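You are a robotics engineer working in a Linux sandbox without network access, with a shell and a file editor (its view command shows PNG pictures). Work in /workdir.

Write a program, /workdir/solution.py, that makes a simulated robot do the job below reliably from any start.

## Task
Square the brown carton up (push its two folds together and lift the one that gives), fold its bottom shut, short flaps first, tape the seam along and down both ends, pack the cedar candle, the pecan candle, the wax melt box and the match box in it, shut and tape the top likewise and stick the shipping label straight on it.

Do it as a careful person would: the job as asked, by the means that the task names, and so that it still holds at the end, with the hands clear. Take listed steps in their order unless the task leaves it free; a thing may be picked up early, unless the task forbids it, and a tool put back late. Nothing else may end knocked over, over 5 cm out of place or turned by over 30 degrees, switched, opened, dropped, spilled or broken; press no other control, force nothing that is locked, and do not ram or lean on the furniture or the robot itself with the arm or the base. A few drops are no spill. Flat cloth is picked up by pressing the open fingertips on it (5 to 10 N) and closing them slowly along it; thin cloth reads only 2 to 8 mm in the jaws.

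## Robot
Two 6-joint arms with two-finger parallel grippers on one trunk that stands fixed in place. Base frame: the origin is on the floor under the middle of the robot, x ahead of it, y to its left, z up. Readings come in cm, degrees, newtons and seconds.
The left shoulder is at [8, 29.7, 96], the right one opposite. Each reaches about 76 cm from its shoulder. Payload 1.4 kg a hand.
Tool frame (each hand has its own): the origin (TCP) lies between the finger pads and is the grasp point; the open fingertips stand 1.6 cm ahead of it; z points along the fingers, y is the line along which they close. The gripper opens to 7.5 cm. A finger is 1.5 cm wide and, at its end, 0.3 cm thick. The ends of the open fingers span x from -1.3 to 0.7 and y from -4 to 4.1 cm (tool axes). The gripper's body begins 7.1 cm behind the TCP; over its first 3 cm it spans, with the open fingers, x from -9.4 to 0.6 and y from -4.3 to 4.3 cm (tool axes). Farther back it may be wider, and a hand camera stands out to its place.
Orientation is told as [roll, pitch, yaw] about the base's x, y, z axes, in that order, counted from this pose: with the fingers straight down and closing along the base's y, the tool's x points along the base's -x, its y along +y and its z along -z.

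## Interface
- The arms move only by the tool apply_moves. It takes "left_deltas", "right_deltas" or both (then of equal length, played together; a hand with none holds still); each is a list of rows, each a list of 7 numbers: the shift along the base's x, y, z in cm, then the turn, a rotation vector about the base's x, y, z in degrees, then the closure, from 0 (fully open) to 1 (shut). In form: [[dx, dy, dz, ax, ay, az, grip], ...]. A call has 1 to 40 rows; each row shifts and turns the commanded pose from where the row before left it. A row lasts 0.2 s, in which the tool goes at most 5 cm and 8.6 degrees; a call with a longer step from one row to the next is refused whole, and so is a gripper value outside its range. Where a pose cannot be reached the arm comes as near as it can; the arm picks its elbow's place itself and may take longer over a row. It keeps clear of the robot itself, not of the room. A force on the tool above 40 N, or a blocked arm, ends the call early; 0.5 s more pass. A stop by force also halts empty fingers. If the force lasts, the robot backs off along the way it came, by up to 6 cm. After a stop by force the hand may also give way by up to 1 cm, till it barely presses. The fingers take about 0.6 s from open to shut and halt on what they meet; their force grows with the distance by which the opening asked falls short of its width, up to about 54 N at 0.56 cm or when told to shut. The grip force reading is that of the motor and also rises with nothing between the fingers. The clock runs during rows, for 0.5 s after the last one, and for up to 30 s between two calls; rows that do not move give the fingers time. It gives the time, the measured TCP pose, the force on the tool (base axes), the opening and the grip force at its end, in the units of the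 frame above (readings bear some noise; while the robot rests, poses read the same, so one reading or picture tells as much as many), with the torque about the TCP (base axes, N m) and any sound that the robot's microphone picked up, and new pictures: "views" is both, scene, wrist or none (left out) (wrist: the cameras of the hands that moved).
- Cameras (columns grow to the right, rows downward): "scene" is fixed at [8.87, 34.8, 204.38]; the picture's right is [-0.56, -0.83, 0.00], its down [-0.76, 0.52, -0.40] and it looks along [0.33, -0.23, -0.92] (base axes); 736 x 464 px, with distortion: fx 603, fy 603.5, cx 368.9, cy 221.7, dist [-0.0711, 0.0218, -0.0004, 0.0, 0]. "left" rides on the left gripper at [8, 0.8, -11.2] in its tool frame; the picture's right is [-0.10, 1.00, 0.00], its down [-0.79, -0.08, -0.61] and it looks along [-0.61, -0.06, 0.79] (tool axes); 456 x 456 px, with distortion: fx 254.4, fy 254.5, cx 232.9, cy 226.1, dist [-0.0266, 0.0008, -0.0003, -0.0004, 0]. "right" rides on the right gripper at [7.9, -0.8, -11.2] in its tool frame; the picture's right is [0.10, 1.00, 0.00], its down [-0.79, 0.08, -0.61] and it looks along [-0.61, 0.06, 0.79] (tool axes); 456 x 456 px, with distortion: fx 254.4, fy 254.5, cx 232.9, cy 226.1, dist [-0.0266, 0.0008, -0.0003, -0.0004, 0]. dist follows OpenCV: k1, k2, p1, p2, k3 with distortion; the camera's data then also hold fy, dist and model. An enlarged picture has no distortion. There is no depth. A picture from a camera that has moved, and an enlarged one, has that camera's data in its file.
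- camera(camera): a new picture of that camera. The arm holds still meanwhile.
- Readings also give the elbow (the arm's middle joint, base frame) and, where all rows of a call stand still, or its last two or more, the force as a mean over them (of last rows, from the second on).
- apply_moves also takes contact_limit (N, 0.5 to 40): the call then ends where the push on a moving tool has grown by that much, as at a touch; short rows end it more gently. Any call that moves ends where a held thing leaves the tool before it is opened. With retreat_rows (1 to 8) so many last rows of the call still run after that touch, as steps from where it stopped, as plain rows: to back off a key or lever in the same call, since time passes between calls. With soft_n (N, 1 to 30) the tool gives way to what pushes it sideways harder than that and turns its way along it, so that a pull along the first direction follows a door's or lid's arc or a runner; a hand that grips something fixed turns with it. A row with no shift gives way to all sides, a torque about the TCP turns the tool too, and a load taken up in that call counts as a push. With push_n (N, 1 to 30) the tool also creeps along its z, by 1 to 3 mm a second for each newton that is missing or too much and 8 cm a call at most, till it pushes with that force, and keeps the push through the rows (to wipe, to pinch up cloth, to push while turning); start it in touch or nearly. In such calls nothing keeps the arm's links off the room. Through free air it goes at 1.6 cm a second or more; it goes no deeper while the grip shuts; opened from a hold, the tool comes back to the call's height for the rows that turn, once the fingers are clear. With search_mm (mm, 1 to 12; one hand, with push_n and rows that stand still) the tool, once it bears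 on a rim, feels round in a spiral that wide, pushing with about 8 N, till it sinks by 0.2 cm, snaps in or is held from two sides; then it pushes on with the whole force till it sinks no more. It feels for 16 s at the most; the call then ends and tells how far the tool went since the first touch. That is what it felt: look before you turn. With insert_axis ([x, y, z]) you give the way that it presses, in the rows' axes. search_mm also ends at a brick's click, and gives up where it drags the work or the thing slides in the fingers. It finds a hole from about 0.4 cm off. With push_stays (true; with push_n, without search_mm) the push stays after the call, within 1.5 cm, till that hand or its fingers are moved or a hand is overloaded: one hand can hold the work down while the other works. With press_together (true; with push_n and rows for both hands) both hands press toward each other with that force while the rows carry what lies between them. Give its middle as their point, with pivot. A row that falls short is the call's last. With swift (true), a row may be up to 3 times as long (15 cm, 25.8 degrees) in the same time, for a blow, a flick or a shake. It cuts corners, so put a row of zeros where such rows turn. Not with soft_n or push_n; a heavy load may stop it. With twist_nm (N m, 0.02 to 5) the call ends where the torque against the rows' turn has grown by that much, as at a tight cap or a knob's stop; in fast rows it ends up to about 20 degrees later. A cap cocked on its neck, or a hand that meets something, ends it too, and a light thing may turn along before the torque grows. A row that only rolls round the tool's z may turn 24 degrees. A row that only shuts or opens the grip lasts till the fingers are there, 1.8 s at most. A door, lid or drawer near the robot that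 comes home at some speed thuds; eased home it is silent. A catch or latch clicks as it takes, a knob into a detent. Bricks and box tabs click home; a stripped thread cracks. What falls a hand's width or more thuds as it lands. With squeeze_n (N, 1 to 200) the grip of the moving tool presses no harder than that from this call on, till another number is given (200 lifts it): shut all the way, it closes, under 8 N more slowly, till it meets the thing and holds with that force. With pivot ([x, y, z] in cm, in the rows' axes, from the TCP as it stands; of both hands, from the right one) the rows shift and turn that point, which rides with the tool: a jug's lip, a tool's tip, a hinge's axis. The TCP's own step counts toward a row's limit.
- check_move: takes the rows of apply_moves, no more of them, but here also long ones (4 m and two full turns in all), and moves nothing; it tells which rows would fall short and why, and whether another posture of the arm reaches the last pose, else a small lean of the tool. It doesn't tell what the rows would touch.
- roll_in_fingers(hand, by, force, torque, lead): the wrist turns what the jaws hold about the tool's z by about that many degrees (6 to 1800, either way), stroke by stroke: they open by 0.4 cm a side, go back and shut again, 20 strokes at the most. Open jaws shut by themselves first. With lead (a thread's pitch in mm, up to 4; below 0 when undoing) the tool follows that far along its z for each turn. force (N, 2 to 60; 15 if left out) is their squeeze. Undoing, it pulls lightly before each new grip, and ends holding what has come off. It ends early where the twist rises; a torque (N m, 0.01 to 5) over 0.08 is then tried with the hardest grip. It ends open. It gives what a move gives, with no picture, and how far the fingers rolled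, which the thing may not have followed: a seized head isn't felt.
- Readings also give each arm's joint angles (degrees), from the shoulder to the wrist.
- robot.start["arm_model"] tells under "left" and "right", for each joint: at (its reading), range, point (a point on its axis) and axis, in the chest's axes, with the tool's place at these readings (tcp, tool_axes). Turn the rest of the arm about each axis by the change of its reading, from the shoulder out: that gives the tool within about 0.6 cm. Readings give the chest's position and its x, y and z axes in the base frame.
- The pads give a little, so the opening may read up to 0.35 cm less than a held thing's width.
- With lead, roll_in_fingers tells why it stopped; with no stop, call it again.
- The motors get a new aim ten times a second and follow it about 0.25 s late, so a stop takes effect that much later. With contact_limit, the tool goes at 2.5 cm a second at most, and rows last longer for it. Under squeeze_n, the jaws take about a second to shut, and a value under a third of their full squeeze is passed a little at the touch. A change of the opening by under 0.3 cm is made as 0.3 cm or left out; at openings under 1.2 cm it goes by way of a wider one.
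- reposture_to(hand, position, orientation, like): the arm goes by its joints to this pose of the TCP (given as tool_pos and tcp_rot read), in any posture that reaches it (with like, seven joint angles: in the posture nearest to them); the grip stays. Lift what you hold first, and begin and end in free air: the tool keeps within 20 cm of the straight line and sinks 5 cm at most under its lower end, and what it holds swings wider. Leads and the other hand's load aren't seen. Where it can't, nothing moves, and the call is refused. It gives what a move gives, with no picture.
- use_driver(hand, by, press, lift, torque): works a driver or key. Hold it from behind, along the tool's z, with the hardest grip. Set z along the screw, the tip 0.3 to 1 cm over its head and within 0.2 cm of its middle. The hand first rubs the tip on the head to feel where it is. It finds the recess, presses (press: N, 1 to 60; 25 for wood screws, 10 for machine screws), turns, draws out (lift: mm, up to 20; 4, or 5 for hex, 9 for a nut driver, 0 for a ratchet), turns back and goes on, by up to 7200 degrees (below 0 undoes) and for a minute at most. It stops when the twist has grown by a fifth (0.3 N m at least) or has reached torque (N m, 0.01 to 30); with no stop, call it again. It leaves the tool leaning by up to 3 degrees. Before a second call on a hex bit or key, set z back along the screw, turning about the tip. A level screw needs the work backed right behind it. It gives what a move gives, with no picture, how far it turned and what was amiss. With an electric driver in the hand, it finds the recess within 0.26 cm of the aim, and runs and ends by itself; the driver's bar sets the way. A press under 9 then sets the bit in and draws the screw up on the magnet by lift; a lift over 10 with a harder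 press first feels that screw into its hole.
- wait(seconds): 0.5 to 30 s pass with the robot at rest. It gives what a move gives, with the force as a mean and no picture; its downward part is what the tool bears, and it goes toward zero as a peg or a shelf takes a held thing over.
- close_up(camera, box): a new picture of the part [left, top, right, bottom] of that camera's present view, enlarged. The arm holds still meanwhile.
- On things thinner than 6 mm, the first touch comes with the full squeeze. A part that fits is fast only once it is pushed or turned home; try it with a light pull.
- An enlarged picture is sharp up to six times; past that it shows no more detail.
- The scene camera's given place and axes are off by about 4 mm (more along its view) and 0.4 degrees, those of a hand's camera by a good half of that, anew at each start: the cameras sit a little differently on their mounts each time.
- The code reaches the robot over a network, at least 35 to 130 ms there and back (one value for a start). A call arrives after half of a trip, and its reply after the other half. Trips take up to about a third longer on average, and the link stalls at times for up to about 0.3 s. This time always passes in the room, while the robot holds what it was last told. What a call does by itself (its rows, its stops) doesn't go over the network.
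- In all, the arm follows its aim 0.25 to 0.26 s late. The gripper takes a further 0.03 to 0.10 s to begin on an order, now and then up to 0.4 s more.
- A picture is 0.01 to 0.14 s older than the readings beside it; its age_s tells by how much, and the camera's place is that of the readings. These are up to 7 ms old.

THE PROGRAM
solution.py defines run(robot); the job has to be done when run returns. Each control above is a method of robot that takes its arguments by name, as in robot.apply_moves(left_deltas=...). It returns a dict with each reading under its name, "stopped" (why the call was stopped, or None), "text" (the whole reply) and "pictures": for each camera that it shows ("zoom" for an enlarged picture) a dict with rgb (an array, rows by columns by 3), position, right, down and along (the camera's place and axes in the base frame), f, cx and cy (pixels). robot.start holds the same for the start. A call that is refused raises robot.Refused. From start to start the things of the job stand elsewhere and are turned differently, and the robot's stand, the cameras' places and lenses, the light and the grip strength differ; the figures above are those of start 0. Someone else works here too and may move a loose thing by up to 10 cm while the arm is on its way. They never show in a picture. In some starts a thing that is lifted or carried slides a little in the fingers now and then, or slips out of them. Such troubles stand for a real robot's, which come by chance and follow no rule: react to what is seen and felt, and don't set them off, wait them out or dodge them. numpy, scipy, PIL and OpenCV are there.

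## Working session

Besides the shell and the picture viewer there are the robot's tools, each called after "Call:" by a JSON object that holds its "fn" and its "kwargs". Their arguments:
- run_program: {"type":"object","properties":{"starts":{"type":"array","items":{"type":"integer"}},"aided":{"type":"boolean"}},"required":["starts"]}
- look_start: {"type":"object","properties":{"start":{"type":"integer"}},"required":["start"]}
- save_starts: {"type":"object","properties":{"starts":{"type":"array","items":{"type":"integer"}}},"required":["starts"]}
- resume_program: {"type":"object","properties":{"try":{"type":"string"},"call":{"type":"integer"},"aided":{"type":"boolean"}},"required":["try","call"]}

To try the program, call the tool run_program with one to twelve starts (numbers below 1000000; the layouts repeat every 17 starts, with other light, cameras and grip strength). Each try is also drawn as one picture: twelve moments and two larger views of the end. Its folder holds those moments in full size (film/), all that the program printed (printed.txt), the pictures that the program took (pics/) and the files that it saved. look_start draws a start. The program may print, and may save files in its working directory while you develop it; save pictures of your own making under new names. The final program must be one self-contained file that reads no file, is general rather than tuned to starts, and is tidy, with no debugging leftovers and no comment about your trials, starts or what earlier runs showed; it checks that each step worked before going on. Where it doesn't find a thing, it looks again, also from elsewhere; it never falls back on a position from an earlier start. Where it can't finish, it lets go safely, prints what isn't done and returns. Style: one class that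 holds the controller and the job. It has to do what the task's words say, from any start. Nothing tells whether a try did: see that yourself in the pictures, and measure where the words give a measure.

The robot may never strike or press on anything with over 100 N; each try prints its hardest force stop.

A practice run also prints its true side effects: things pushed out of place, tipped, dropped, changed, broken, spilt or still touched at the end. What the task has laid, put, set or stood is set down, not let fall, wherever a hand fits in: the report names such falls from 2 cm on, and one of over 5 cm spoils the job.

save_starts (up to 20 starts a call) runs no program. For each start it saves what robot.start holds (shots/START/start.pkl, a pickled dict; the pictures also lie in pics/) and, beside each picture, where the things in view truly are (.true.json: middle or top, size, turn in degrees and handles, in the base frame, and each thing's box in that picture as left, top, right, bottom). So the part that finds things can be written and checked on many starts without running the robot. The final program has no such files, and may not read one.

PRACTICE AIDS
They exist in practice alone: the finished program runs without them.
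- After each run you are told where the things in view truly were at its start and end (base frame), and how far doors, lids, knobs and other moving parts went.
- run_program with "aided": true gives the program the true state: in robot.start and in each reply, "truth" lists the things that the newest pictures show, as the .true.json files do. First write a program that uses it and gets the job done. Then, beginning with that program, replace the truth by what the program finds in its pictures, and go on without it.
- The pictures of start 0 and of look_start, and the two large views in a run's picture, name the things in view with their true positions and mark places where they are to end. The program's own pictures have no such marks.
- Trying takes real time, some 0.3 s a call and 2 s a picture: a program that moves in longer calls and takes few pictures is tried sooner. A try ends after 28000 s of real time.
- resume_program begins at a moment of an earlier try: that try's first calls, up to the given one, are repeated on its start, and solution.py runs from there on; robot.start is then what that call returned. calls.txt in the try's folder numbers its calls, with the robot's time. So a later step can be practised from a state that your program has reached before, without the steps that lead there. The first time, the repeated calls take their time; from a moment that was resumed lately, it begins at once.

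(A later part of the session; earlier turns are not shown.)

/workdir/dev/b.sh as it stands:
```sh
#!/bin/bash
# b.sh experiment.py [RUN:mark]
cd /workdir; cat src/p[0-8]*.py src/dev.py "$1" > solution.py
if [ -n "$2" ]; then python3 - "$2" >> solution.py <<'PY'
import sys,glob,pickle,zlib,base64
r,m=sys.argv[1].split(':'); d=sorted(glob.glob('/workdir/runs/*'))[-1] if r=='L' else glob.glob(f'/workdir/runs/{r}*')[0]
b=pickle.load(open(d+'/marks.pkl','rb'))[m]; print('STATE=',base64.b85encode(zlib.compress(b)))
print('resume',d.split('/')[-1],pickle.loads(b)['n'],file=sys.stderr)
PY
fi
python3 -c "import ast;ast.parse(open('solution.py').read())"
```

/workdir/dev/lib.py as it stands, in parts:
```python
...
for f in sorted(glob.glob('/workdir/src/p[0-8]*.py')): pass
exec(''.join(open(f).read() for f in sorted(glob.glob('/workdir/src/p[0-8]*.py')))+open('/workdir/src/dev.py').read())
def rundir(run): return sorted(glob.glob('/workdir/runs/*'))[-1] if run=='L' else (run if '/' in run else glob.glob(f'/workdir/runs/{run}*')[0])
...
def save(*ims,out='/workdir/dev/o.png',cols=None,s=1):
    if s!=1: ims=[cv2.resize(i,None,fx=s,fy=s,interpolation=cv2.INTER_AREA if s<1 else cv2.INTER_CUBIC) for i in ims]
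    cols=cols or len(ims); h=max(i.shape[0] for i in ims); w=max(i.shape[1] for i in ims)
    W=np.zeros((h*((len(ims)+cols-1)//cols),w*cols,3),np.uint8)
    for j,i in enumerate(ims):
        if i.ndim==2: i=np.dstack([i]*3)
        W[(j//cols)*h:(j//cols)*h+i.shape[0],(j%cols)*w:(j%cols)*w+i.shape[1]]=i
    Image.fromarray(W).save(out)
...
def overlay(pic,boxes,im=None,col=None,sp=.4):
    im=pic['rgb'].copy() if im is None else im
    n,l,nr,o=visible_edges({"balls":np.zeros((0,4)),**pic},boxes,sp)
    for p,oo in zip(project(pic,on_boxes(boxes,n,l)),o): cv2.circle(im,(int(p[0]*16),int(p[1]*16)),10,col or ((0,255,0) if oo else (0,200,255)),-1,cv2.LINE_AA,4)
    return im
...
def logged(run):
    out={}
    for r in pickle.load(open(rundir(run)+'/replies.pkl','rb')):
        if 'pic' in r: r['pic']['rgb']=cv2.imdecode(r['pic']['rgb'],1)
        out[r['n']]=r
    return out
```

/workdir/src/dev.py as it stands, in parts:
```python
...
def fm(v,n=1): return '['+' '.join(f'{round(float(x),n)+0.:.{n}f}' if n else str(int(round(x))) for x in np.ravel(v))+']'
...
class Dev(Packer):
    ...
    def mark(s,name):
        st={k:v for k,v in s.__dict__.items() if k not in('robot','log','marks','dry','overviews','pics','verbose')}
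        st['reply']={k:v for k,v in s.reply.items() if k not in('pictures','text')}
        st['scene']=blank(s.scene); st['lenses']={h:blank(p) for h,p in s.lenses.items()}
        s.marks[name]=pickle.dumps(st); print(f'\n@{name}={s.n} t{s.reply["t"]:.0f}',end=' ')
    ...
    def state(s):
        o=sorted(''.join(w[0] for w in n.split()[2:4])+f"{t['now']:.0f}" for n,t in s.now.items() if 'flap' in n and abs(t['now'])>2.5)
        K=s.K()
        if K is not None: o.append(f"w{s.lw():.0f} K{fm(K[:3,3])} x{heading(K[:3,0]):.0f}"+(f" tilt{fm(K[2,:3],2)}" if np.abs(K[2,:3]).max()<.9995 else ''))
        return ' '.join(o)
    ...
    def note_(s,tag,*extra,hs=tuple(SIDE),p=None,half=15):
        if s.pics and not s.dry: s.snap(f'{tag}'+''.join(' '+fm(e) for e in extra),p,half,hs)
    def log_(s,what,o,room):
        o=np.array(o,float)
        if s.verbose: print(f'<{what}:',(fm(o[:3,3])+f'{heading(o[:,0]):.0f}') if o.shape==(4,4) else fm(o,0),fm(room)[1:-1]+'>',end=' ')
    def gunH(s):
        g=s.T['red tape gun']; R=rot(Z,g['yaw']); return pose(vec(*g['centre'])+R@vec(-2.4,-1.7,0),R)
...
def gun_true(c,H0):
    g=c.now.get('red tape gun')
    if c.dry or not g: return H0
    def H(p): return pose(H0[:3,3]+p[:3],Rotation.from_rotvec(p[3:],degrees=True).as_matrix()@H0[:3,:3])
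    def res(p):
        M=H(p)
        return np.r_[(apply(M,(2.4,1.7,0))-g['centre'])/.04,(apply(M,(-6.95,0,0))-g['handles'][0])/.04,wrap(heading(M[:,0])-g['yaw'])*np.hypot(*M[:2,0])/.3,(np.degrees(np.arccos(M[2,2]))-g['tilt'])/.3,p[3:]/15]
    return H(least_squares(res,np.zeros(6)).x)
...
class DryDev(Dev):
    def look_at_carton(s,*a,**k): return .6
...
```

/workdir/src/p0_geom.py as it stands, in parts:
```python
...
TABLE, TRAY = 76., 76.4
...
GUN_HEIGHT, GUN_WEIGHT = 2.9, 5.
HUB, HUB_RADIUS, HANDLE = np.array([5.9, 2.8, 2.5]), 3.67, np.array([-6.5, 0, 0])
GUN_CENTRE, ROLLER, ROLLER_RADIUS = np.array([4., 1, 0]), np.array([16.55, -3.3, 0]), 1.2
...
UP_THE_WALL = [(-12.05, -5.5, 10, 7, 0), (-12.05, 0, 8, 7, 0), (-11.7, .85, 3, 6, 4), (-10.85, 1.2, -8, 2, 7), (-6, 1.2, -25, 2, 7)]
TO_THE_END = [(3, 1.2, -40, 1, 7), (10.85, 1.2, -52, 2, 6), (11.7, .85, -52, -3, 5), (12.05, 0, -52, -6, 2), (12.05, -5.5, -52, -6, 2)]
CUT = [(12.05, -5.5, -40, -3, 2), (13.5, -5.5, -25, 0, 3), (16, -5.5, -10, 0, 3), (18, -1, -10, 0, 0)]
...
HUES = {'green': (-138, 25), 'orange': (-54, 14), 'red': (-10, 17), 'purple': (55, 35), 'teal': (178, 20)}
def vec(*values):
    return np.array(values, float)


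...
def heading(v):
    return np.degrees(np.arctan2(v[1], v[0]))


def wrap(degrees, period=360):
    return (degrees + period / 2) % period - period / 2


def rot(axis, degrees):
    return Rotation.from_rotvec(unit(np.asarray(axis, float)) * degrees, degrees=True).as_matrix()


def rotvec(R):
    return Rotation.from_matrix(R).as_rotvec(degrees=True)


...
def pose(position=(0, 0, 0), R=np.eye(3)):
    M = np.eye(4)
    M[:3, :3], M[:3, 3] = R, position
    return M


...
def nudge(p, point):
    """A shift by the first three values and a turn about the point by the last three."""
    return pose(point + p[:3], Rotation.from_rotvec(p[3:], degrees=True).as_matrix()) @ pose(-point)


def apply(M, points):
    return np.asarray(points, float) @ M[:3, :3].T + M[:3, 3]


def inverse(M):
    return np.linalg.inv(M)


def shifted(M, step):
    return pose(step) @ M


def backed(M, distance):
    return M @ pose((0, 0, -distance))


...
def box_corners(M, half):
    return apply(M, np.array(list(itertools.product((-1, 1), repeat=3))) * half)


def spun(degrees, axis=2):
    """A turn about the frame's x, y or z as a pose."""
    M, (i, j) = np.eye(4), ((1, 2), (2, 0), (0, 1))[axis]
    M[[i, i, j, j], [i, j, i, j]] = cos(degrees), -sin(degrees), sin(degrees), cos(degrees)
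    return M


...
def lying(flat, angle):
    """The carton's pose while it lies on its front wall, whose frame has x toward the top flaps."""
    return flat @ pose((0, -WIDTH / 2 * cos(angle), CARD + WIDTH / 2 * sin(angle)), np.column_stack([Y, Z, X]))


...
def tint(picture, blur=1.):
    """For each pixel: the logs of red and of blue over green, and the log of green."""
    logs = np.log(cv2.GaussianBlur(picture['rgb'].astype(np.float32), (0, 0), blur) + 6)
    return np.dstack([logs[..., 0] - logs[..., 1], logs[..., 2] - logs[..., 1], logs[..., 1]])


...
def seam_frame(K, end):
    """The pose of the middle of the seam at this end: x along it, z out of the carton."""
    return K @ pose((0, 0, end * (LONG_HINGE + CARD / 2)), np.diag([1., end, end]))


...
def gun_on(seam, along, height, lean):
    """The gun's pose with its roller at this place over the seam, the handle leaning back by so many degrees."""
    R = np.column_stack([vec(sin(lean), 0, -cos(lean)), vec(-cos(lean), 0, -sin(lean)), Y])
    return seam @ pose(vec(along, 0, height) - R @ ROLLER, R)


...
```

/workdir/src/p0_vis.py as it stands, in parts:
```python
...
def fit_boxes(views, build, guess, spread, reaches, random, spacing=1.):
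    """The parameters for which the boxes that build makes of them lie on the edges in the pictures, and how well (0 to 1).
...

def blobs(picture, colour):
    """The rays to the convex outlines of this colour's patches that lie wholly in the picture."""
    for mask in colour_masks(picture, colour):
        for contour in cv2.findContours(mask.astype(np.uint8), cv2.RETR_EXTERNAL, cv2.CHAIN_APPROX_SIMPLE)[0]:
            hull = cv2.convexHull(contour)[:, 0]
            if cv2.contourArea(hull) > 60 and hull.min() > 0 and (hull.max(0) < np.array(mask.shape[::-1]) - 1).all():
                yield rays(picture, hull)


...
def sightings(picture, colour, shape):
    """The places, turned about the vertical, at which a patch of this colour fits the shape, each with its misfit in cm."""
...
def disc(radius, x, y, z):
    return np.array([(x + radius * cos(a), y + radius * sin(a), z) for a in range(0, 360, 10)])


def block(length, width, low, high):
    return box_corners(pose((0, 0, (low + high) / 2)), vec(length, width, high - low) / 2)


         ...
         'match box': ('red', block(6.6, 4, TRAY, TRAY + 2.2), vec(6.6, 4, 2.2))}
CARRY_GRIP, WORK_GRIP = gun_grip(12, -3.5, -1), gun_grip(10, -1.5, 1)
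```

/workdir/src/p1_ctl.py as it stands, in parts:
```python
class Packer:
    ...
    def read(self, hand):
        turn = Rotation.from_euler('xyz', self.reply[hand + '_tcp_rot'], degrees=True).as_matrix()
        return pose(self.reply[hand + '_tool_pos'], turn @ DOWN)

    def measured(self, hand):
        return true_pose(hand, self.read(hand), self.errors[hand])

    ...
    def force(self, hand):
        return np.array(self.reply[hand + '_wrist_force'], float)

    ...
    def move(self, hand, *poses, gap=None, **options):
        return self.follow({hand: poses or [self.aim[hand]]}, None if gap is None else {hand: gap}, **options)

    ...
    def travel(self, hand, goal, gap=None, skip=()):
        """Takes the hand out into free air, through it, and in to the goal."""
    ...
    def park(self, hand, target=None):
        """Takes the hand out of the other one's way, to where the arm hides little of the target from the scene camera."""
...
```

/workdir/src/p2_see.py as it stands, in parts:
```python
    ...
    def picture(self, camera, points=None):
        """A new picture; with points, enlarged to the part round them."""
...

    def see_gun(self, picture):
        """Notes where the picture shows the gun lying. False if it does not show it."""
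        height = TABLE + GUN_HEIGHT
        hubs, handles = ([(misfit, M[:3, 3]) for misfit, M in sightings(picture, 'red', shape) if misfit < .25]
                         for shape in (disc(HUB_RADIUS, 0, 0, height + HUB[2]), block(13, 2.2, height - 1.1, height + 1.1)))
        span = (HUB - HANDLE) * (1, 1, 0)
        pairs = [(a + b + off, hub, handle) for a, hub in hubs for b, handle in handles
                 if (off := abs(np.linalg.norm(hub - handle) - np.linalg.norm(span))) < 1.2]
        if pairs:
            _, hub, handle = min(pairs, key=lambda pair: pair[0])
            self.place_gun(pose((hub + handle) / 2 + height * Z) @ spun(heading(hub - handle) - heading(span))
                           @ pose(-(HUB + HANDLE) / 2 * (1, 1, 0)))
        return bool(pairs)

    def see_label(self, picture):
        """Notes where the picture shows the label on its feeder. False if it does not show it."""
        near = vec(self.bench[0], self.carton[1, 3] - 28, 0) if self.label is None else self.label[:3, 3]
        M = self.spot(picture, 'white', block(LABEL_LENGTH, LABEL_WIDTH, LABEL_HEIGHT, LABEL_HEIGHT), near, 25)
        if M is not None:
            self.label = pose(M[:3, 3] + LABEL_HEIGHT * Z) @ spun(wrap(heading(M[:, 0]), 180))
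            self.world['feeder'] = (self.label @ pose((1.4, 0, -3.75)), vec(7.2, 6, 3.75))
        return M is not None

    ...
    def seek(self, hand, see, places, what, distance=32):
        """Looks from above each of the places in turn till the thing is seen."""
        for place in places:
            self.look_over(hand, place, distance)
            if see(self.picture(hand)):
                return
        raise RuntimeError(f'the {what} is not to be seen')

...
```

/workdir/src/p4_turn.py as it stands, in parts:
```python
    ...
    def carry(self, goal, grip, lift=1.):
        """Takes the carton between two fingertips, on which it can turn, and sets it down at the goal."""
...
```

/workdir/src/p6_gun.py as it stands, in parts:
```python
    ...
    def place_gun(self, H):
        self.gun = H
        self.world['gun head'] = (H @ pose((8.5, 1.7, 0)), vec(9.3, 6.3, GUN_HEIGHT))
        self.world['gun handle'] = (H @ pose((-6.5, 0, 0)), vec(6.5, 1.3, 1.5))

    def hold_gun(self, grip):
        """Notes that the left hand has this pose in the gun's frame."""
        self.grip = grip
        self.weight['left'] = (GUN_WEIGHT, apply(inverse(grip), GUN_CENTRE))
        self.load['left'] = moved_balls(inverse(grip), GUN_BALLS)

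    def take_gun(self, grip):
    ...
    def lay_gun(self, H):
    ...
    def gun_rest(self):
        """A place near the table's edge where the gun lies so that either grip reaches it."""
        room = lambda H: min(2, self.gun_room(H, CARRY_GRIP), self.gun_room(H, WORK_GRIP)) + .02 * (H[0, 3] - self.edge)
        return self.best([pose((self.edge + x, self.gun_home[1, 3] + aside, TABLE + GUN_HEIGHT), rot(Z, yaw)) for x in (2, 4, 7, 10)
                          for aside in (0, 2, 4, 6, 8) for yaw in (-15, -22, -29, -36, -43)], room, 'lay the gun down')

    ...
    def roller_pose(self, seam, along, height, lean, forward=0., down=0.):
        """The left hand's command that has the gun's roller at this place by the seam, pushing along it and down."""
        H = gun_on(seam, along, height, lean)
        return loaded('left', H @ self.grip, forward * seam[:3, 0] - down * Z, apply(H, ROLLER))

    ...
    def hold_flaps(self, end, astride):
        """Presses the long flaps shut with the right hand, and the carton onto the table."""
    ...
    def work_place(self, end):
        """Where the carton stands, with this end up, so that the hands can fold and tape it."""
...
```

```bash
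cd /workdir && cat >> src/p6_gun.py <<'EOF'

    def lay_strip(self, end, whole):
        """Rolls a strip of tape to the far end of the seam and down the wall, from the near wall or from the middle; cuts it."""
        way = UP_THE_WALL * whole + TO_THE_END
        self.hold_flaps(end, not whole)
        self.look_at_carton()
        seam = seam_frame(self.carton, end)
        along, height, lean, forward, down = way[0]
        off = lambda distance: self.roller_pose(seam, along - distance * whole, height + distance * (not whole), lean)
        self.travel('left', gun_on(seam, along - 5 * whole, height + 5 * (not whole), lean) @ self.grip)
        self.see_grip()
        self.move('left', off(2), step=1)
        self.rep('near', seam)
        lag = self.lag('left', apply(inverse(self.grip), ROLLER)) @ seam[:3, 1] * seam[:3, 1]
        seam = shifted(seam, lag)
        self.move('left', off(0), self.roller_pose(seam, *way[0]), step=.5, hold=3)
        self.rep('touch', shifted(seam, -lag))
        for point in way[1:] + CUT:
            self.move('left', self.roller_pose(seam, *point), step=.5, turn=3, hold=0)
            self.rep(fm(point[:3], 0), shifted(seam, -lag))
        self.move('right', shifted(self.measured('right'), 3 * Z), step=.7)
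        self.note_('let go', hs=['right'])
EOF
python3 - <<'EOF'
p='/workdir/src/dev.py'; s=open(p).read()
s=s.replace('''    def gunH(s):''','''    def tapes(s): return ' '.join(str({k:v for k,v in t.items() if k not in('box',)}) for n,t in s.now.items() if 'tape' in n and 'gun' not in n)
    def rep(s,tag,S):
        if s.dry or not s.pics: return
        s.picture('scene',box_corners(pose(S[:3,3]),vec(20,20,8))); L=inverse(S)@s.measured('left')@inverse(s.grip)
        K=s.K(); o=''
        if K is not None:
            e=np.sign(K[2,2]); d=s.shift if hasattr(s,'shift') else vec(.6,.55,0)
            H=gun_true(s,shifted(s.measured('left')@inverse(s.grip),-d)); T=inverse(seam_frame(K,e))@H
            o=f"true{fm(apply(T,ROLLER))} l{np.degrees(np.arctan2(T[0,0],-T[2,0])):.0f} s{np.degrees(np.arcsin(T[2,2])):.0f} y{np.degrees(np.arcsin(T[0,2])):.0f}"
        print(f'#{s.n}',tag,fm(apply(L,ROLLER)),o,'F',fm(S[:3,:3].T@s.force('left'),0),fm(S[:3,:3].T@s.force('right'),0),s.state(),s.tapes())
    def see_grip(s):
        if s.dry: return
        s.picture('left'); s.picture('right'); s.picture('scene',box_corners(s.measured('left'),vec(20,20,20)))
        H=gun_true(s,shifted(s.measured('left')@inverse(s.grip),-vec(.6,.55,0))); G=inverse(shifted(H,vec(.6,.55,0)))@s.measured('left')
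        D=inverse(s.grip)@G; print(f'#{s.n} grip',fm(D[:3,3]),fm(rotvec(D[:3,:3]))); s.hold_gun(G)
    def gunH(s):''')
open(p,'w').write(s)
EOF
cat > dev/f5.py <<'EOF'
def experiment(c):
    c.carry(c.work_place(-1),(0,2),0); c.look_at_carton(doubt=3); c.mark('placed')
    c.pics=True
    c.park('right',c.carton[:3,3])
    c.take_gun(CARRY_GRIP); c.lay_gun(c.gun_rest()); c.mark('rest')
    c.take_gun(WORK_GRIP)
    S=seam_frame(c.carton,-1)
    c.travel('left',shifted(gun_on(S,8,10,-40),10*S[:3,1])@c.grip); c.see_grip(); c.mark('gun')
    c.lay_strip(-1,False); c.mark('strip1')
EOF
dev/b.sh dev/f5.py 057:foldback && time python3 dev/dry.py 5 -v | cut -c1-200
```

```text
<work on the carton: [49.0 -1.0 88.5]52 2.7> <pinch: [32 45 45 40 -30 -30] 2.0 2.0> 196:l:carton left=-1.2 r:carton right=-0.7 l:carton front=-0.6 l:carton left -1=-0.8 l:carton front -1=-1.2 l:cartonresume 057_start5 189
Traceback (most recent call last):
  File "/workdir/dev/dry.py", line 43, in <module>
    with contextlib.redirect_stdout(sys.stdout if '-v' in sys.argv else io.StringIO()): ns['run'](d)
                                                                                        ~~~~~~~~~^^^
  File "<string>", line 1669, in run
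  File "<string>", line 1691, in experiment
  File "<string>", line 1590, in mark
AttributeError: Can't get local object 'Packer.work_place.<locals>.room'

real	0m2.884s
user	0m2.929s
sys	0m0.071s
```

```bash
cd /workdir && sed -i '/self.terms = /d' src/p6_gun.py && dev/b.sh dev/f5.py 057:foldback && time python3 dev/dry.py 5 -v | cut -c1-200
```

```text
<work on the carton: [49.0 -1.0 88.5]52 2.7> <pinch: [32 45 45 40 -30 -30] 2.0 2.0> 
@placed=202 t334 <lay the gun down: [37.5 48.6 78.9]-43 1.8> 
@rest=218 t334 
@gun=228 t334 <hold: [4] 4.0> <hold: [4] 4.0> 
@strip1=246 t334 196:l:carton left=-1.2 r:carton right=-0.7 l:carton front=-0.6 l:carton left -1=-0.8 l:carton front -1=-1.2 l:carton back -1=0.3 r:carton back=0.4 | 197:l:carton front=-0.7 l:carton fresume 057_start5 189

real	0m5.197s
user	0m5.226s
sys	0m0.082s
```

Call:
{"fn": "resume_program", "kwargs": {"try": "057_start5", "call": 189, "aided": true}}

```text
start 5: the program crashed; ended at 402 s after 35 calls; force stops 0; side effects: none; picture: runs/058_start5/film.png
truly, at the start (base frame, cm): brown carton middle [46.2, 3.0, 76.2], turned -92.0 degrees; cedar candle middle [62.0, 29.4, 78.3], turned -91.0 degrees; brown carton inside top [41.7, 3.2, 83.6], turned -92.0 degrees; pecan candle middle [54.0, 20.6, 78.3], turned -91.0 degrees; wax melt box middle [62.0, 20.4, 77.8], turned -91.0 degrees; match box middle [54.0, 29.7, 77.5], turned -91.0 degrees; shipping label middle [49.3, -35.9, 83.5], turned -118.0 degrees; brown carton back bottom flap middle [36.8, -11.1, 77.1], turned to 0.0 degrees (shut 90.0, open 0.0); brown carton back wall middle [45.6, -11.5, 77.1], turned to 178.0 degrees (shut 90.0, open 0.0); brown carton front bottom flap middle [37.5, 3.4, 76.2],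 turned to 0.0 degrees (shut 90.0, open 0.0); brown carton left bottom flap middle [38.0, 6.6, 76.8], turned to 0.0 degrees (shut 90.0, open 0.0); brown carton left wall middle [46.3, 6.3, 76.8], turned to 2.0 degrees (shut 90.0, open 0.0); brown carton back top flap middle [54.3, -11.8, 77.1], turned to 0.0 degrees (shut 90.0, open 0.0); brown carton front top flap middle [55.0, 2.6, 76.2], turned to 0.0 degrees (shut 90.0, open 0.0); brown carton left top flap middle [54.7, 5.9, 76.8], turned to 0.0 degrees (shut 90.0, open 0.0); teal t-shirt middle [49.1, 63.9, 79.1], its own corners (two of the hem, then the upper outer ends) [[45.9, 62.8, 76.9], [48.5, 62.2, 76.1], [54.9, 55.3, 76.1], [46.4, 73.9, 76.2]], the middle of its top edge [53.4, 65.6, 76.2], 21% lying open
truly, at the end (base frame, cm): brown carton middle [42.0, 2.6, 88.4], turned -127.0 degrees; cedar candle middle [62.0, 29.4, 78.3], turned -91.0 degrees; pecan candle middle [54.0, 20.6, 78.3], turned -91.0 degrees; wax melt box middle [62.0, 20.4, 77.8], turned -91.0 degrees; match box middle [54.0, 29.7, 77.5], turned -91.0 degrees; shipping label middle [49.3, -35.9, 83.5], turned -118.0 degrees; red tape gun middle [39.7, 47.5, 78.9], turned -44.0 degrees; label feeder middle [51.6, -37.1, 79.7], turned -118.0 degrees; brown carton right wall middle [41.5, -10.5, 88.4], turned to 89.2 degrees (shut 90.0, open 0.0); teal t-shirt middle [49.1, 63.9, 79.1], its own corners (two of the hem, then the upper outer ends) [[45.9, 62.8, 76.9], [48.5, 62.2, 76.1], [54.9, 55.3, 76.1], [46.4, 73.9, 76.2]], the middle of its top edge [53.4, 65.6, 76.2], 21% lying open; brown carton right bottom flap middle [43.7, -7.6, 93.1], turned to 89.4 degrees (shut 90.0, open 0.0); order tray middle [57.9, 25.0, 76.6],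 turned -91.0 degrees; brown carton right top flap middle [41.4, -10.5, 80.0], turned to -0.0 degrees (shut 90.0, open 0.0); brown carton left wall middle [54.4, 6.5, 88.4], turned to 89.2 degrees (shut 90.0, open 0.0); brown carton front bottom flap middle [44.3, 0.9, 95.8], turned to 50.3 degrees (shut 90.0, open 0.0); brown carton left bottom flap middle [52.1, 3.6, 93.1], turned to 90.1 degrees (shut 90.0, open 0.0)
truly, parts that move: brown carton back bottom flap turns from 90 (shut) to 0 (open) degrees: 0 at the start, 0 to 90.3 on the way, 47.7 at the end; brown carton back wall turns from 90 (shut) to 0 (open) degrees: 178 at the start, 90.5 to 178 on the way, 90.8 at the end; brown carton front bottom flap turns from 90 (shut) to 0 (open) degrees: 0 at the start, -2.5 to 90.3 on the way, 50.3 at the end; brown carton left bottom flap turns from 90 (shut) to 0 (open) degrees: 0 at the start, 0 to 172 on the way, 90.1 at the end; brown carton left wall turns from 90 (shut) to 0 (open) degrees: 2 at the start, 2 to 89.5 on the way, 89.2 at the end; brown carton back top flap turns from 90 (shut) to 0 (open) degrees: 0 at the start, -0.4 to 7.4 on the way, 1.2 at the end; brown carton front top flap turns from 90 (shut) to 0 (open) degrees: 0 at the start, -1.9 to 8.3 on the way, 0.9 at the end; brown carton left top flap turns from 90 (shut) to 0 (open) degrees: 0 at the start, 0 to 0 on the way, 0 at the end
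<work on the carton: [49.0 -1.0 88.5]52 2.7> <pinch: [32 45 45 40 -30 -30] 2.0 2.0> #195 saw q0.57/1 lb92 rb92 fb47 bb49 err[0.6 0.5 0.0]1,-0 | bb48 fb50 lb90 rb90 w89 K[43.7 -5.1 88.4] x45
#204 saw q0.57/1 lb92 rb92 fb47 bb49 err[0.6 0.5 0.0]0,0 | bb48 fb50 lb90 rb89 w89 K[47.9 -2.0 88.4] x53

@placed=204 t368 <lay the gun down: [37.5 48.6 78.9]-43 1.8> 
@rest=222 t400 Traceback (most recent call last):
  File "<frozen runpy>", line 203, in _run_module_as_main
  File "<frozen runpy>", line 88, in _run_code
  File "solution.py", line 1668, in run
    try: experiment(c)
         ~~~~~~~~~~^^^
  File "solution.py", line 1694, in experiment
    c.take_gun(WORK_GRIP)
    ~~~~~~~~~~^^^^^^^^^^^
  File "solution.py", line 1452, in take_gun
    self.seek('left', self.see_gun, [self.gun[:3, 3]], 'tape gun', 36)
    ~~~~~~~~~^^^^^^^^^^^^^^^^^^^^^^^^^^^^^^^^^^^^^^^^^^^^^^^^^^^^^^^^^
  File "solution.py", line 1127, in seek
    raise RuntimeError(f'the {what} is not to be seen')
RuntimeError: the tape gun is not to be seen
```

```bash
cd /workdir && python3 - <<'EOF'
exec(open('dev/lib.py').read())
L=logged('058'); ims=[r['pic']['rgb'] for n,r in L.items() if 'pic' in r and n>204]; print([n for n,r in L.items() if 'pic' in r])
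save(*ims,cols=4,s=.8)
EOF
```

```text
[195, 204, 208, 210, 214, 224]
```

View /workdir/dev/o.png

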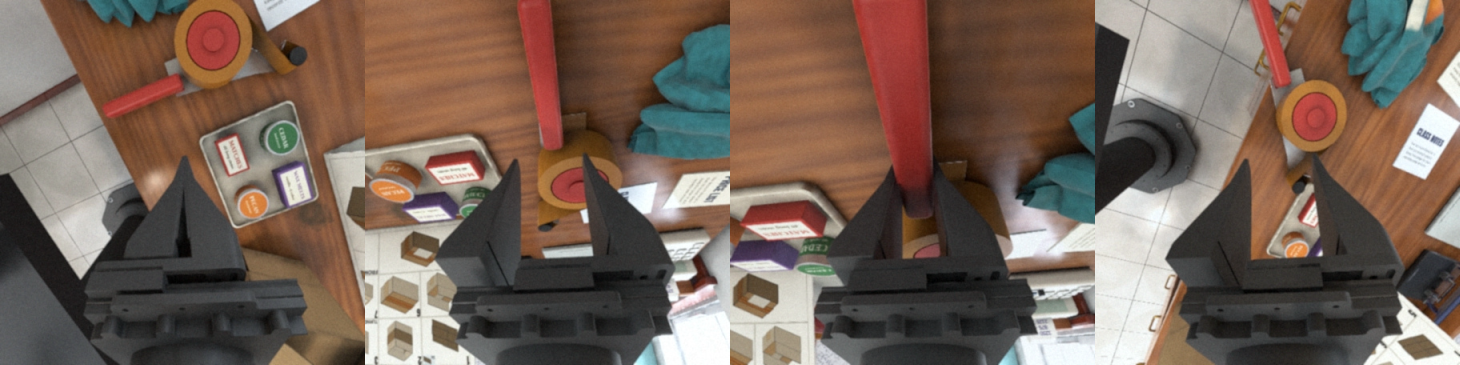

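```bash
cd /workdir && python3 - <<'EOF'
p='src/p0_vis.py'; s=open(p).read()
s=s.replace('''def blobs(picture, colour):''','''def colour_likeness(picture, colour):
    """From 1 where a pixel has this colour to -1 where it has another; 0 on the robot's black parts."""
    red, blue, light = np.moveaxis(tint(picture, .8), -1, 0)
    hue, spread = HUES[colour]
    strength, off = np.hypot(red, blue), np.abs(wrap(np.degrees(np.arctan2(blue, red)) - hue))
    likeness = np.minimum(2.5 * (1 - off / spread), 8 * (strength - .3)).clip(-1, 1)
    return np.where((strength < .22) & (light < 4.4), 0, likeness).astype(np.float32)


def blobs(picture, colour):''')
s=s.replace('''CARRY_GRIP, WORK_GRIP =''','''GUN_RED = [(pose(HANDLE), vec(6.5, 1.05, 1.05))] + [(pose(HUB) @ spun(a), HUB_RADIUS * vec(.988, .197, .002)) for a in np.arange(8) * 22.5]
CARRY_GRIP, WORK_GRIP =''')
open(p,'w').write(s)
EOF
cat > dev/t.py <<'EOF'
exec(open('dev/lib.py').read())
L=logged('058'); ims=[]; rng=np.random.default_rng(0)
for n in (208,210,214,224):
    r=L[n]; pic=r['pic']; g=[t for k in range(n,0,-1) if k in L for t in L[k].get('truth') or [] if t['name']=='red tape gun'][0]
    R=rot(Z,g['yaw']); H=pose(vec(*g['centre'])+R@vec(-2.4,-1.7,0)+(.6,.55,0),R)
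    lk=colour_likeness(pic,'red')
    for tr in range(3):
        H0=H@pose((*rng.normal(size=2)*1.2,0))@spun(rng.normal()*6)
        place=lambda p: H0@pose((p[0],p[1],0))@spun(p[2])
        p,q=fit_boxes([(pic,lk)],lambda p:[(place(p)@M,h) for M,h in GUN_RED],np.zeros(3),(1.5,1.5,8),(4,1.5,.5),rng,.5)
        D=inverse(H)@place(p); print(n,fm(D[:2,3],2),f'{heading(D[:,0]):.1f} q{q:.2f}')
    ims.append(overlay(pic,[(place(p)@M,h) for M,h in GUN_RED])[:300])
    ims.append(np.uint8((lk[:300]+1)*127))
save(*ims[::2],*ims[1::2],cols=4,s=.8)
EOF
time python3 dev/t.py
```

```text
208 [-0.19 0.27] 0.4 q0.94
208 [-0.18 0.27] 0.4 q0.94
208 [-0.18 0.26] 0.3 q0.94
210 [-0.38 0.13] 1.0 q0.86
210 [-0.36 0.14] 1.0 q0.85
210 [-0.36 0.13] 1.0 q0.85
214 [-0.74 -0.12] 0.8 q0.56
214 [-0.75 -0.12] 0.9 q0.56
214 [-0.70 -0.14] 0.7 q0.56
224 [-0.05 -0.17] -0.2 q0.99
224 [-0.08 -0.16] -0.3 q0.99
224 [-0.08 -0.17] -0.2 q0.99
real	0m2.015s
user	0m2.040s
sys	0m0.072s
```

View /workdir/dev/o.png

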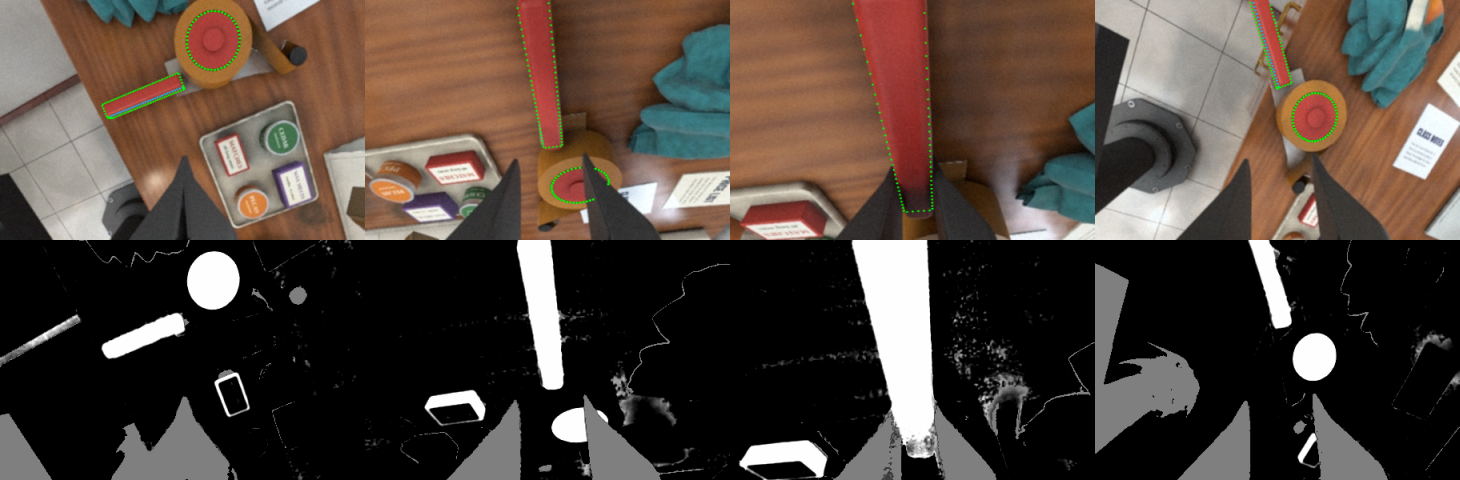

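```bash
cd /workdir && python3 - <<'EOF'
p='src/p2_see.py'; s=open(p).read()
i=s.index('    def see_gun('); j=s.index('    def see_label(')
s=s[:i]+'''    def fit_gun(self, pictures, place, spread):
        """Of the poses that place makes of some parameters, the one that fits the gun's red parts, and how well it does."""
        views = [(picture, colour_likeness(picture, 'red')) for picture in pictures]
        p, quality = fit_boxes(views, lambda p: [(place(p) @ M, half) for M, half in GUN_RED], np.zeros(len(spread)), spread,
                               (4, 1.5, .5), self.random, .5)
        return place(p), quality

    def see_gun(self, picture):
        """Notes where the picture shows the gun lying. False if it does not show it."""
        height = TABLE + GUN_HEIGHT
        hubs, handles = ([M[:3, 3] for misfit, M in sightings(picture, 'red', shape) if misfit < .25]
                         for shape in (disc(HUB_RADIUS, 0, 0, height + HUB[2]), block(13, 2.2, height - 1.1, height + 1.1)))
        span = (HUB - HANDLE) * (1, 1, 0)
        guesses = [pose((hub + handle) / 2 + height * Z) @ spun(heading(hub - handle) - heading(span)) @ pose(-(HUB + HANDLE) / 2 * (1, 1, 0))
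                   for hub in hubs for handle in handles if abs(np.linalg.norm(hub - handle) - np.linalg.norm(span)) < 1.2]
        for guess in guesses[:3] + [self.gun] * (self.gun is not None):
            H, quality = self.fit_gun([picture], lambda p: guess @ pose((p[0], p[1], 0)) @ spun(p[2]), (1.5, 1.5, 8))
            self.log_('gun', H, quality * 10)
            if quality > .65:
                self.place_gun(H)
                return True
        return False

'''+s[j:]
open(p,'w').write(s)
p='src/p6_gun.py'; s=open(p).read()
s=s.replace('''        self.seek('left', self.see_gun, [self.gun[:3, 3]], 'tape gun', 36)
        self.travel('left', backed(self.gun @ grip, 9), gap=4.5)
        if self.pics: self.picture('left')
''','''        self.travel('left', backed(self.gun @ grip, 12), gap=4.5)
        self.see_gun(self.picture('left'))
''')
open(p,'w').write(s)
EOF
cat > dev/f5.py <<'EOF'
def experiment(c):
    c.pics=True
    c.take_gun(WORK_GRIP)
    S=seam_frame(c.carton,-1)
    c.travel('left',shifted(gun_on(S,8,10,-40),10*S[:3,1])@c.grip); c.see_grip(); c.mark('gun')
    c.lay_strip(-1,False); c.mark('strip1')
EOF
dev/b.sh dev/f5.py 058:rest && time python3 dev/dry.py 5 -v | cut -c1-200
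```

```text
@gun=230 t400 <hold: [4] 4.0> <hold: [4] 4.0> 
@strip1=248 t400 226:l:gun head=-0.1 | 227:l:gun head=-0.1 l:gun handle=-1.4 | 229:l:table=-0.8 | 234:r:carton back -1=-0.7 r:carton front -1=-0.5 r:carton right -1=0.4 | 235:r:carton front -1=-1.1 r:resume 058_start5 222

real	0m1.664s
user	0m1.653s
sys	0m0.109s
```

Call:
{"fn": "resume_program", "kwargs": {"try": "058_start5", "call": 222, "aided": true}}

```text
start 5: the program ran to its end; ended at 470 s after 47 calls; force stops 0; side effects: order gun is still touched; picture: runs/059_start5/film.png
truly, at the start (base frame, cm): brown carton middle [46.2, 3.0, 76.2], turned -92.0 degrees; cedar candle middle [62.0, 29.4, 78.3], turned -91.0 degrees; brown carton inside top [41.7, 3.2, 83.6], turned -92.0 degrees; pecan candle middle [54.0, 20.6, 78.3], turned -91.0 degrees; wax melt box middle [62.0, 20.4, 77.8], turned -91.0 degrees; match box middle [54.0, 29.7, 77.5], turned -91.0 degrees; shipping label middle [49.3, -35.9, 83.5], turned -118.0 degrees; brown carton back bottom flap middle [36.8, -11.1, 77.1], turned to 0.0 degrees (shut 90.0, open 0.0); brown carton back wall middle [45.6, -11.5, 77.1], turned to 178.0 degrees (shut 90.0, open 0.0); brown carton front bottom flap middle [37.5, 3.4, 76.2], turned to 0.0 degrees (shut 90.0, open 0.0); brown carton left bottom flap middle [38.0, 6.6, 76.8], turned to 0.0 degrees (shut 90.0, open 0.0); brown carton left wall middle [46.3, 6.3, 76.8], turned to 2.0 degrees (shut 90.0, open 0.0); brown carton back top flap middle [54.3, -11.8, 77.1], turned to 0.0 degrees (shut 90.0, open 0.0); brown carton front top flap middle [55.0, 2.6, 76.2], turned to 0.0 degrees (shut 90.0, open 0.0); brown carton left top flap middle [54.7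, 5.9, 76.8], turned to 0.0 degrees (shut 90.0, open 0.0); teal t-shirt middle [49.1, 63.9, 79.1], its own corners (two of the hem, then the upper outer ends) [[45.9, 62.8, 76.9], [48.5, 62.2, 76.1], [54.9, 55.3, 76.1], [46.4, 73.9, 76.2]], the middle of its top edge [53.4, 65.6, 76.2], 21% lying open
truly, at the end (base frame, cm): brown carton middle [41.1, 2.1, 88.4], turned -129.0 degrees; cedar candle middle [62.0, 29.4, 78.3], turned -91.0 degrees; brown carton inside top [46.8, -2.5, 92.9], turned -129.0 degrees; pecan candle middle [54.0, 20.6, 78.3], turned -91.0 degrees; wax melt box middle [62.0, 20.4, 77.8], turned -91.0 degrees; match box middle [54.0, 29.7, 77.5], turned -91.0 degrees; shipping label middle [49.3, -35.9, 83.5], turned -118.0 degrees; brown carton right bottom flap middle [42.4, -8.1, 93.0], turned to 91.1 degrees (shut 90.0, open 0.0); red tape gun middle [56.8, 10.4, 107.1], turned -124.0 degrees; brown carton back bottom flap middle [49.6, -5.1, 93.4], turned to 90.4 degrees (shut 90.0, open 0.0); brown carton front bottom flap middle [43.9, -0.2, 93.4], turned to 90.4 degrees (shut 90.0, open 0.0); brown carton right wall middle [40.0, -10.9, 88.4], turned to 89.0 degrees (shut 90.0, open 0.0); brown carton back wall middle [52.5, -7.4, 88.4], turned to 91.0 degrees (shut 90.0, open 0.0); brown carton left bottom flap middle [51.1, 2.8, 93.0], turned to 91.2 degrees (shut 90.0, open 0.0); brown carton right top flap middle [40.0, -10.9, 80.0], turned to -0.0 degrees (shut 90.0, open 0.0); brown carton left wall middle [53.5, 5.7, 88.4], turned to 89.0 degrees (shut 90.0, open 0.0)
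truly, parts that move: brown carton back bottom flap turns from 90 (shut) to 0 (open) degrees: 0 at the start, 0 to 90.4 on the way, 90.4 at the end; brown carton back wall turns from 90 (shut) to 0 (open) degrees: 178 at the start, 90.5 to 178 on the way, 91 at the end; brown carton front bottom flap turns from 90 (shut) to 0 (open) degrees: 0 at the start, 0 to 90.4 on the way, 90.4 at the end; brown carton left bottom flap turns from 90 (shut) to 0 (open) degrees: 0 at the start, 0 to 91.2 on the way, 91.2 at the end; brown carton left wall turns from 90 (shut) to 0 (open) degrees: 2 at the start, 2 to 89.5 on the way, 89 at the end; brown carton back top flap turns from 90 (shut) to 0 (open) degrees: 0 at the start, -0.7 to 1.7 on the way, -0.5 at the end; brown carton front top flap turns from 90 (shut) to 0 (open) degrees: 0 at the start, 0 to 1 on the way, 1 at the end; brown carton left top flap turns from 90 (shut) to 0 (open) degrees: 0 at the start, 0 to 0 on the way, 0 at the end
<gun: [37.1 48.5 78.9]-44 11.1> #233 grip [0.1 0.1 -0.1] [0.8 -0.2 0.5]

@gun=233 t420 <hold: [4] 3.9> #237 saw q0.45/2 lb92 rb92 fb47 bb49 err[0.6 0.5 0.1]0,0 | bb48 fb50 lb90 rb89 w89 K[47.9 -2.0 88.4] x53
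<hold: [4] 3.9> #243 saw q0.33/2 lb92 rb92 err[0.6 0.5 0.1]0,0 | bb90 fb90 lb90 rb90 w89 K[47.6 -1.8 88.4] x53
#247 grip [-0.1 0.1 0.1] [-0.1 -0.3 -0.5]
#249 near [3.5 -0.5 4.5] true[3.4 -0.6 4.6] l-39 s-3 y0 F [0 0 -3] [-1 -1 21] bb90 fb90 lb90 rb90 w89 K[47.6 -1.8 88.4] x53 
#251 touch [3.7 0.5 0.8] true[3.3 0.4 1.2] l-39 s-1 y-0 F [-1 1 2] [-1 0 20] bb90 fb90 lb91 rb91 w89 K[47.6 -1.8 88.4] x53 
#253 [11 1 -52] [13.7 0.4 -2.4] true[13.4 0.0 -2.3] l-47 s1 y-3 F [-4 2 -6] [-2 -1 21] bb90 fb90 lb91 rb91 w89 K[47.6 -1.8 88.4] x53 
#255 [12 1 -52] [12.0 1.0 -2.1] true[12.0 0.8 -1.9] l-50 s2 y-1 F [1 2 -4] [-1 0 21] bb90 fb90 lb91 rb91 w89 K[47.6 -1.8 88.4] x53 
#257 [12 0 -52] [11.7 0.6 -1.4] true[12.2 0.4 -1.4] l-50 s1 y-1 F [3 2 -4] [-1 0 22] bb90 fb90 lb91 rb91 w89 K[47.6 -1.8 88.4] x53 
#259 [12 -6 -52] [11.6 0.5 -5.5] true[12.1 0.2 -5.5] l-50 s-1 y1 F [6 -2 -3] [-1 0 20] bb90 fb90 lb91 rb91 w89 K[47.6 -1.8 88.4] x53 
#261 [12 -6 -40] [11.8 0.9 -6.7] true[12.0 0.7 -6.6] l-41 s1 y-0 F [6 -3 -4] [-1 -1 20] bb90 fb90 lb91 rb91 w89 K[47.6 -1.8 88.4] x53 
#263 [14 -6 -25] [14.4 0.8 -7.1] true[14.4 0.8 -7.0] l-25 s1 y-0 F [3 -2 -3] [-1 0 21] bb90 fb90 lb91 rb91 w89 K[47.6 -1.8 88.4] x53 
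#265 [16 -6 -10] [16.7 0.7 -6.6] true[16.7 0.8 -6.5] l-11 s1 y0 F [4 -3 -2] [-2 -1 20] bb90 fb90 lb91 rb91 w89 K[47.6 -1.8 88.4] x53 
#267 [18 -1 -10] [18.1 0.0 -1.4] true[17.7 -0.1 -1.3] l-10 s-1 y1 F [-1 1 -6] [-2 -1 21] bb90 fb90 lb91 rb91 w89 K[47.6 -1.8 88.4] x53 
#269 let go |r [44.8 -6.9 95.6] F[3 2 0] g2.9 bb90 fb90 lb91 rb91 w89 K[46.8 -2.6 88.4] x51

@strip1=269 t470
```

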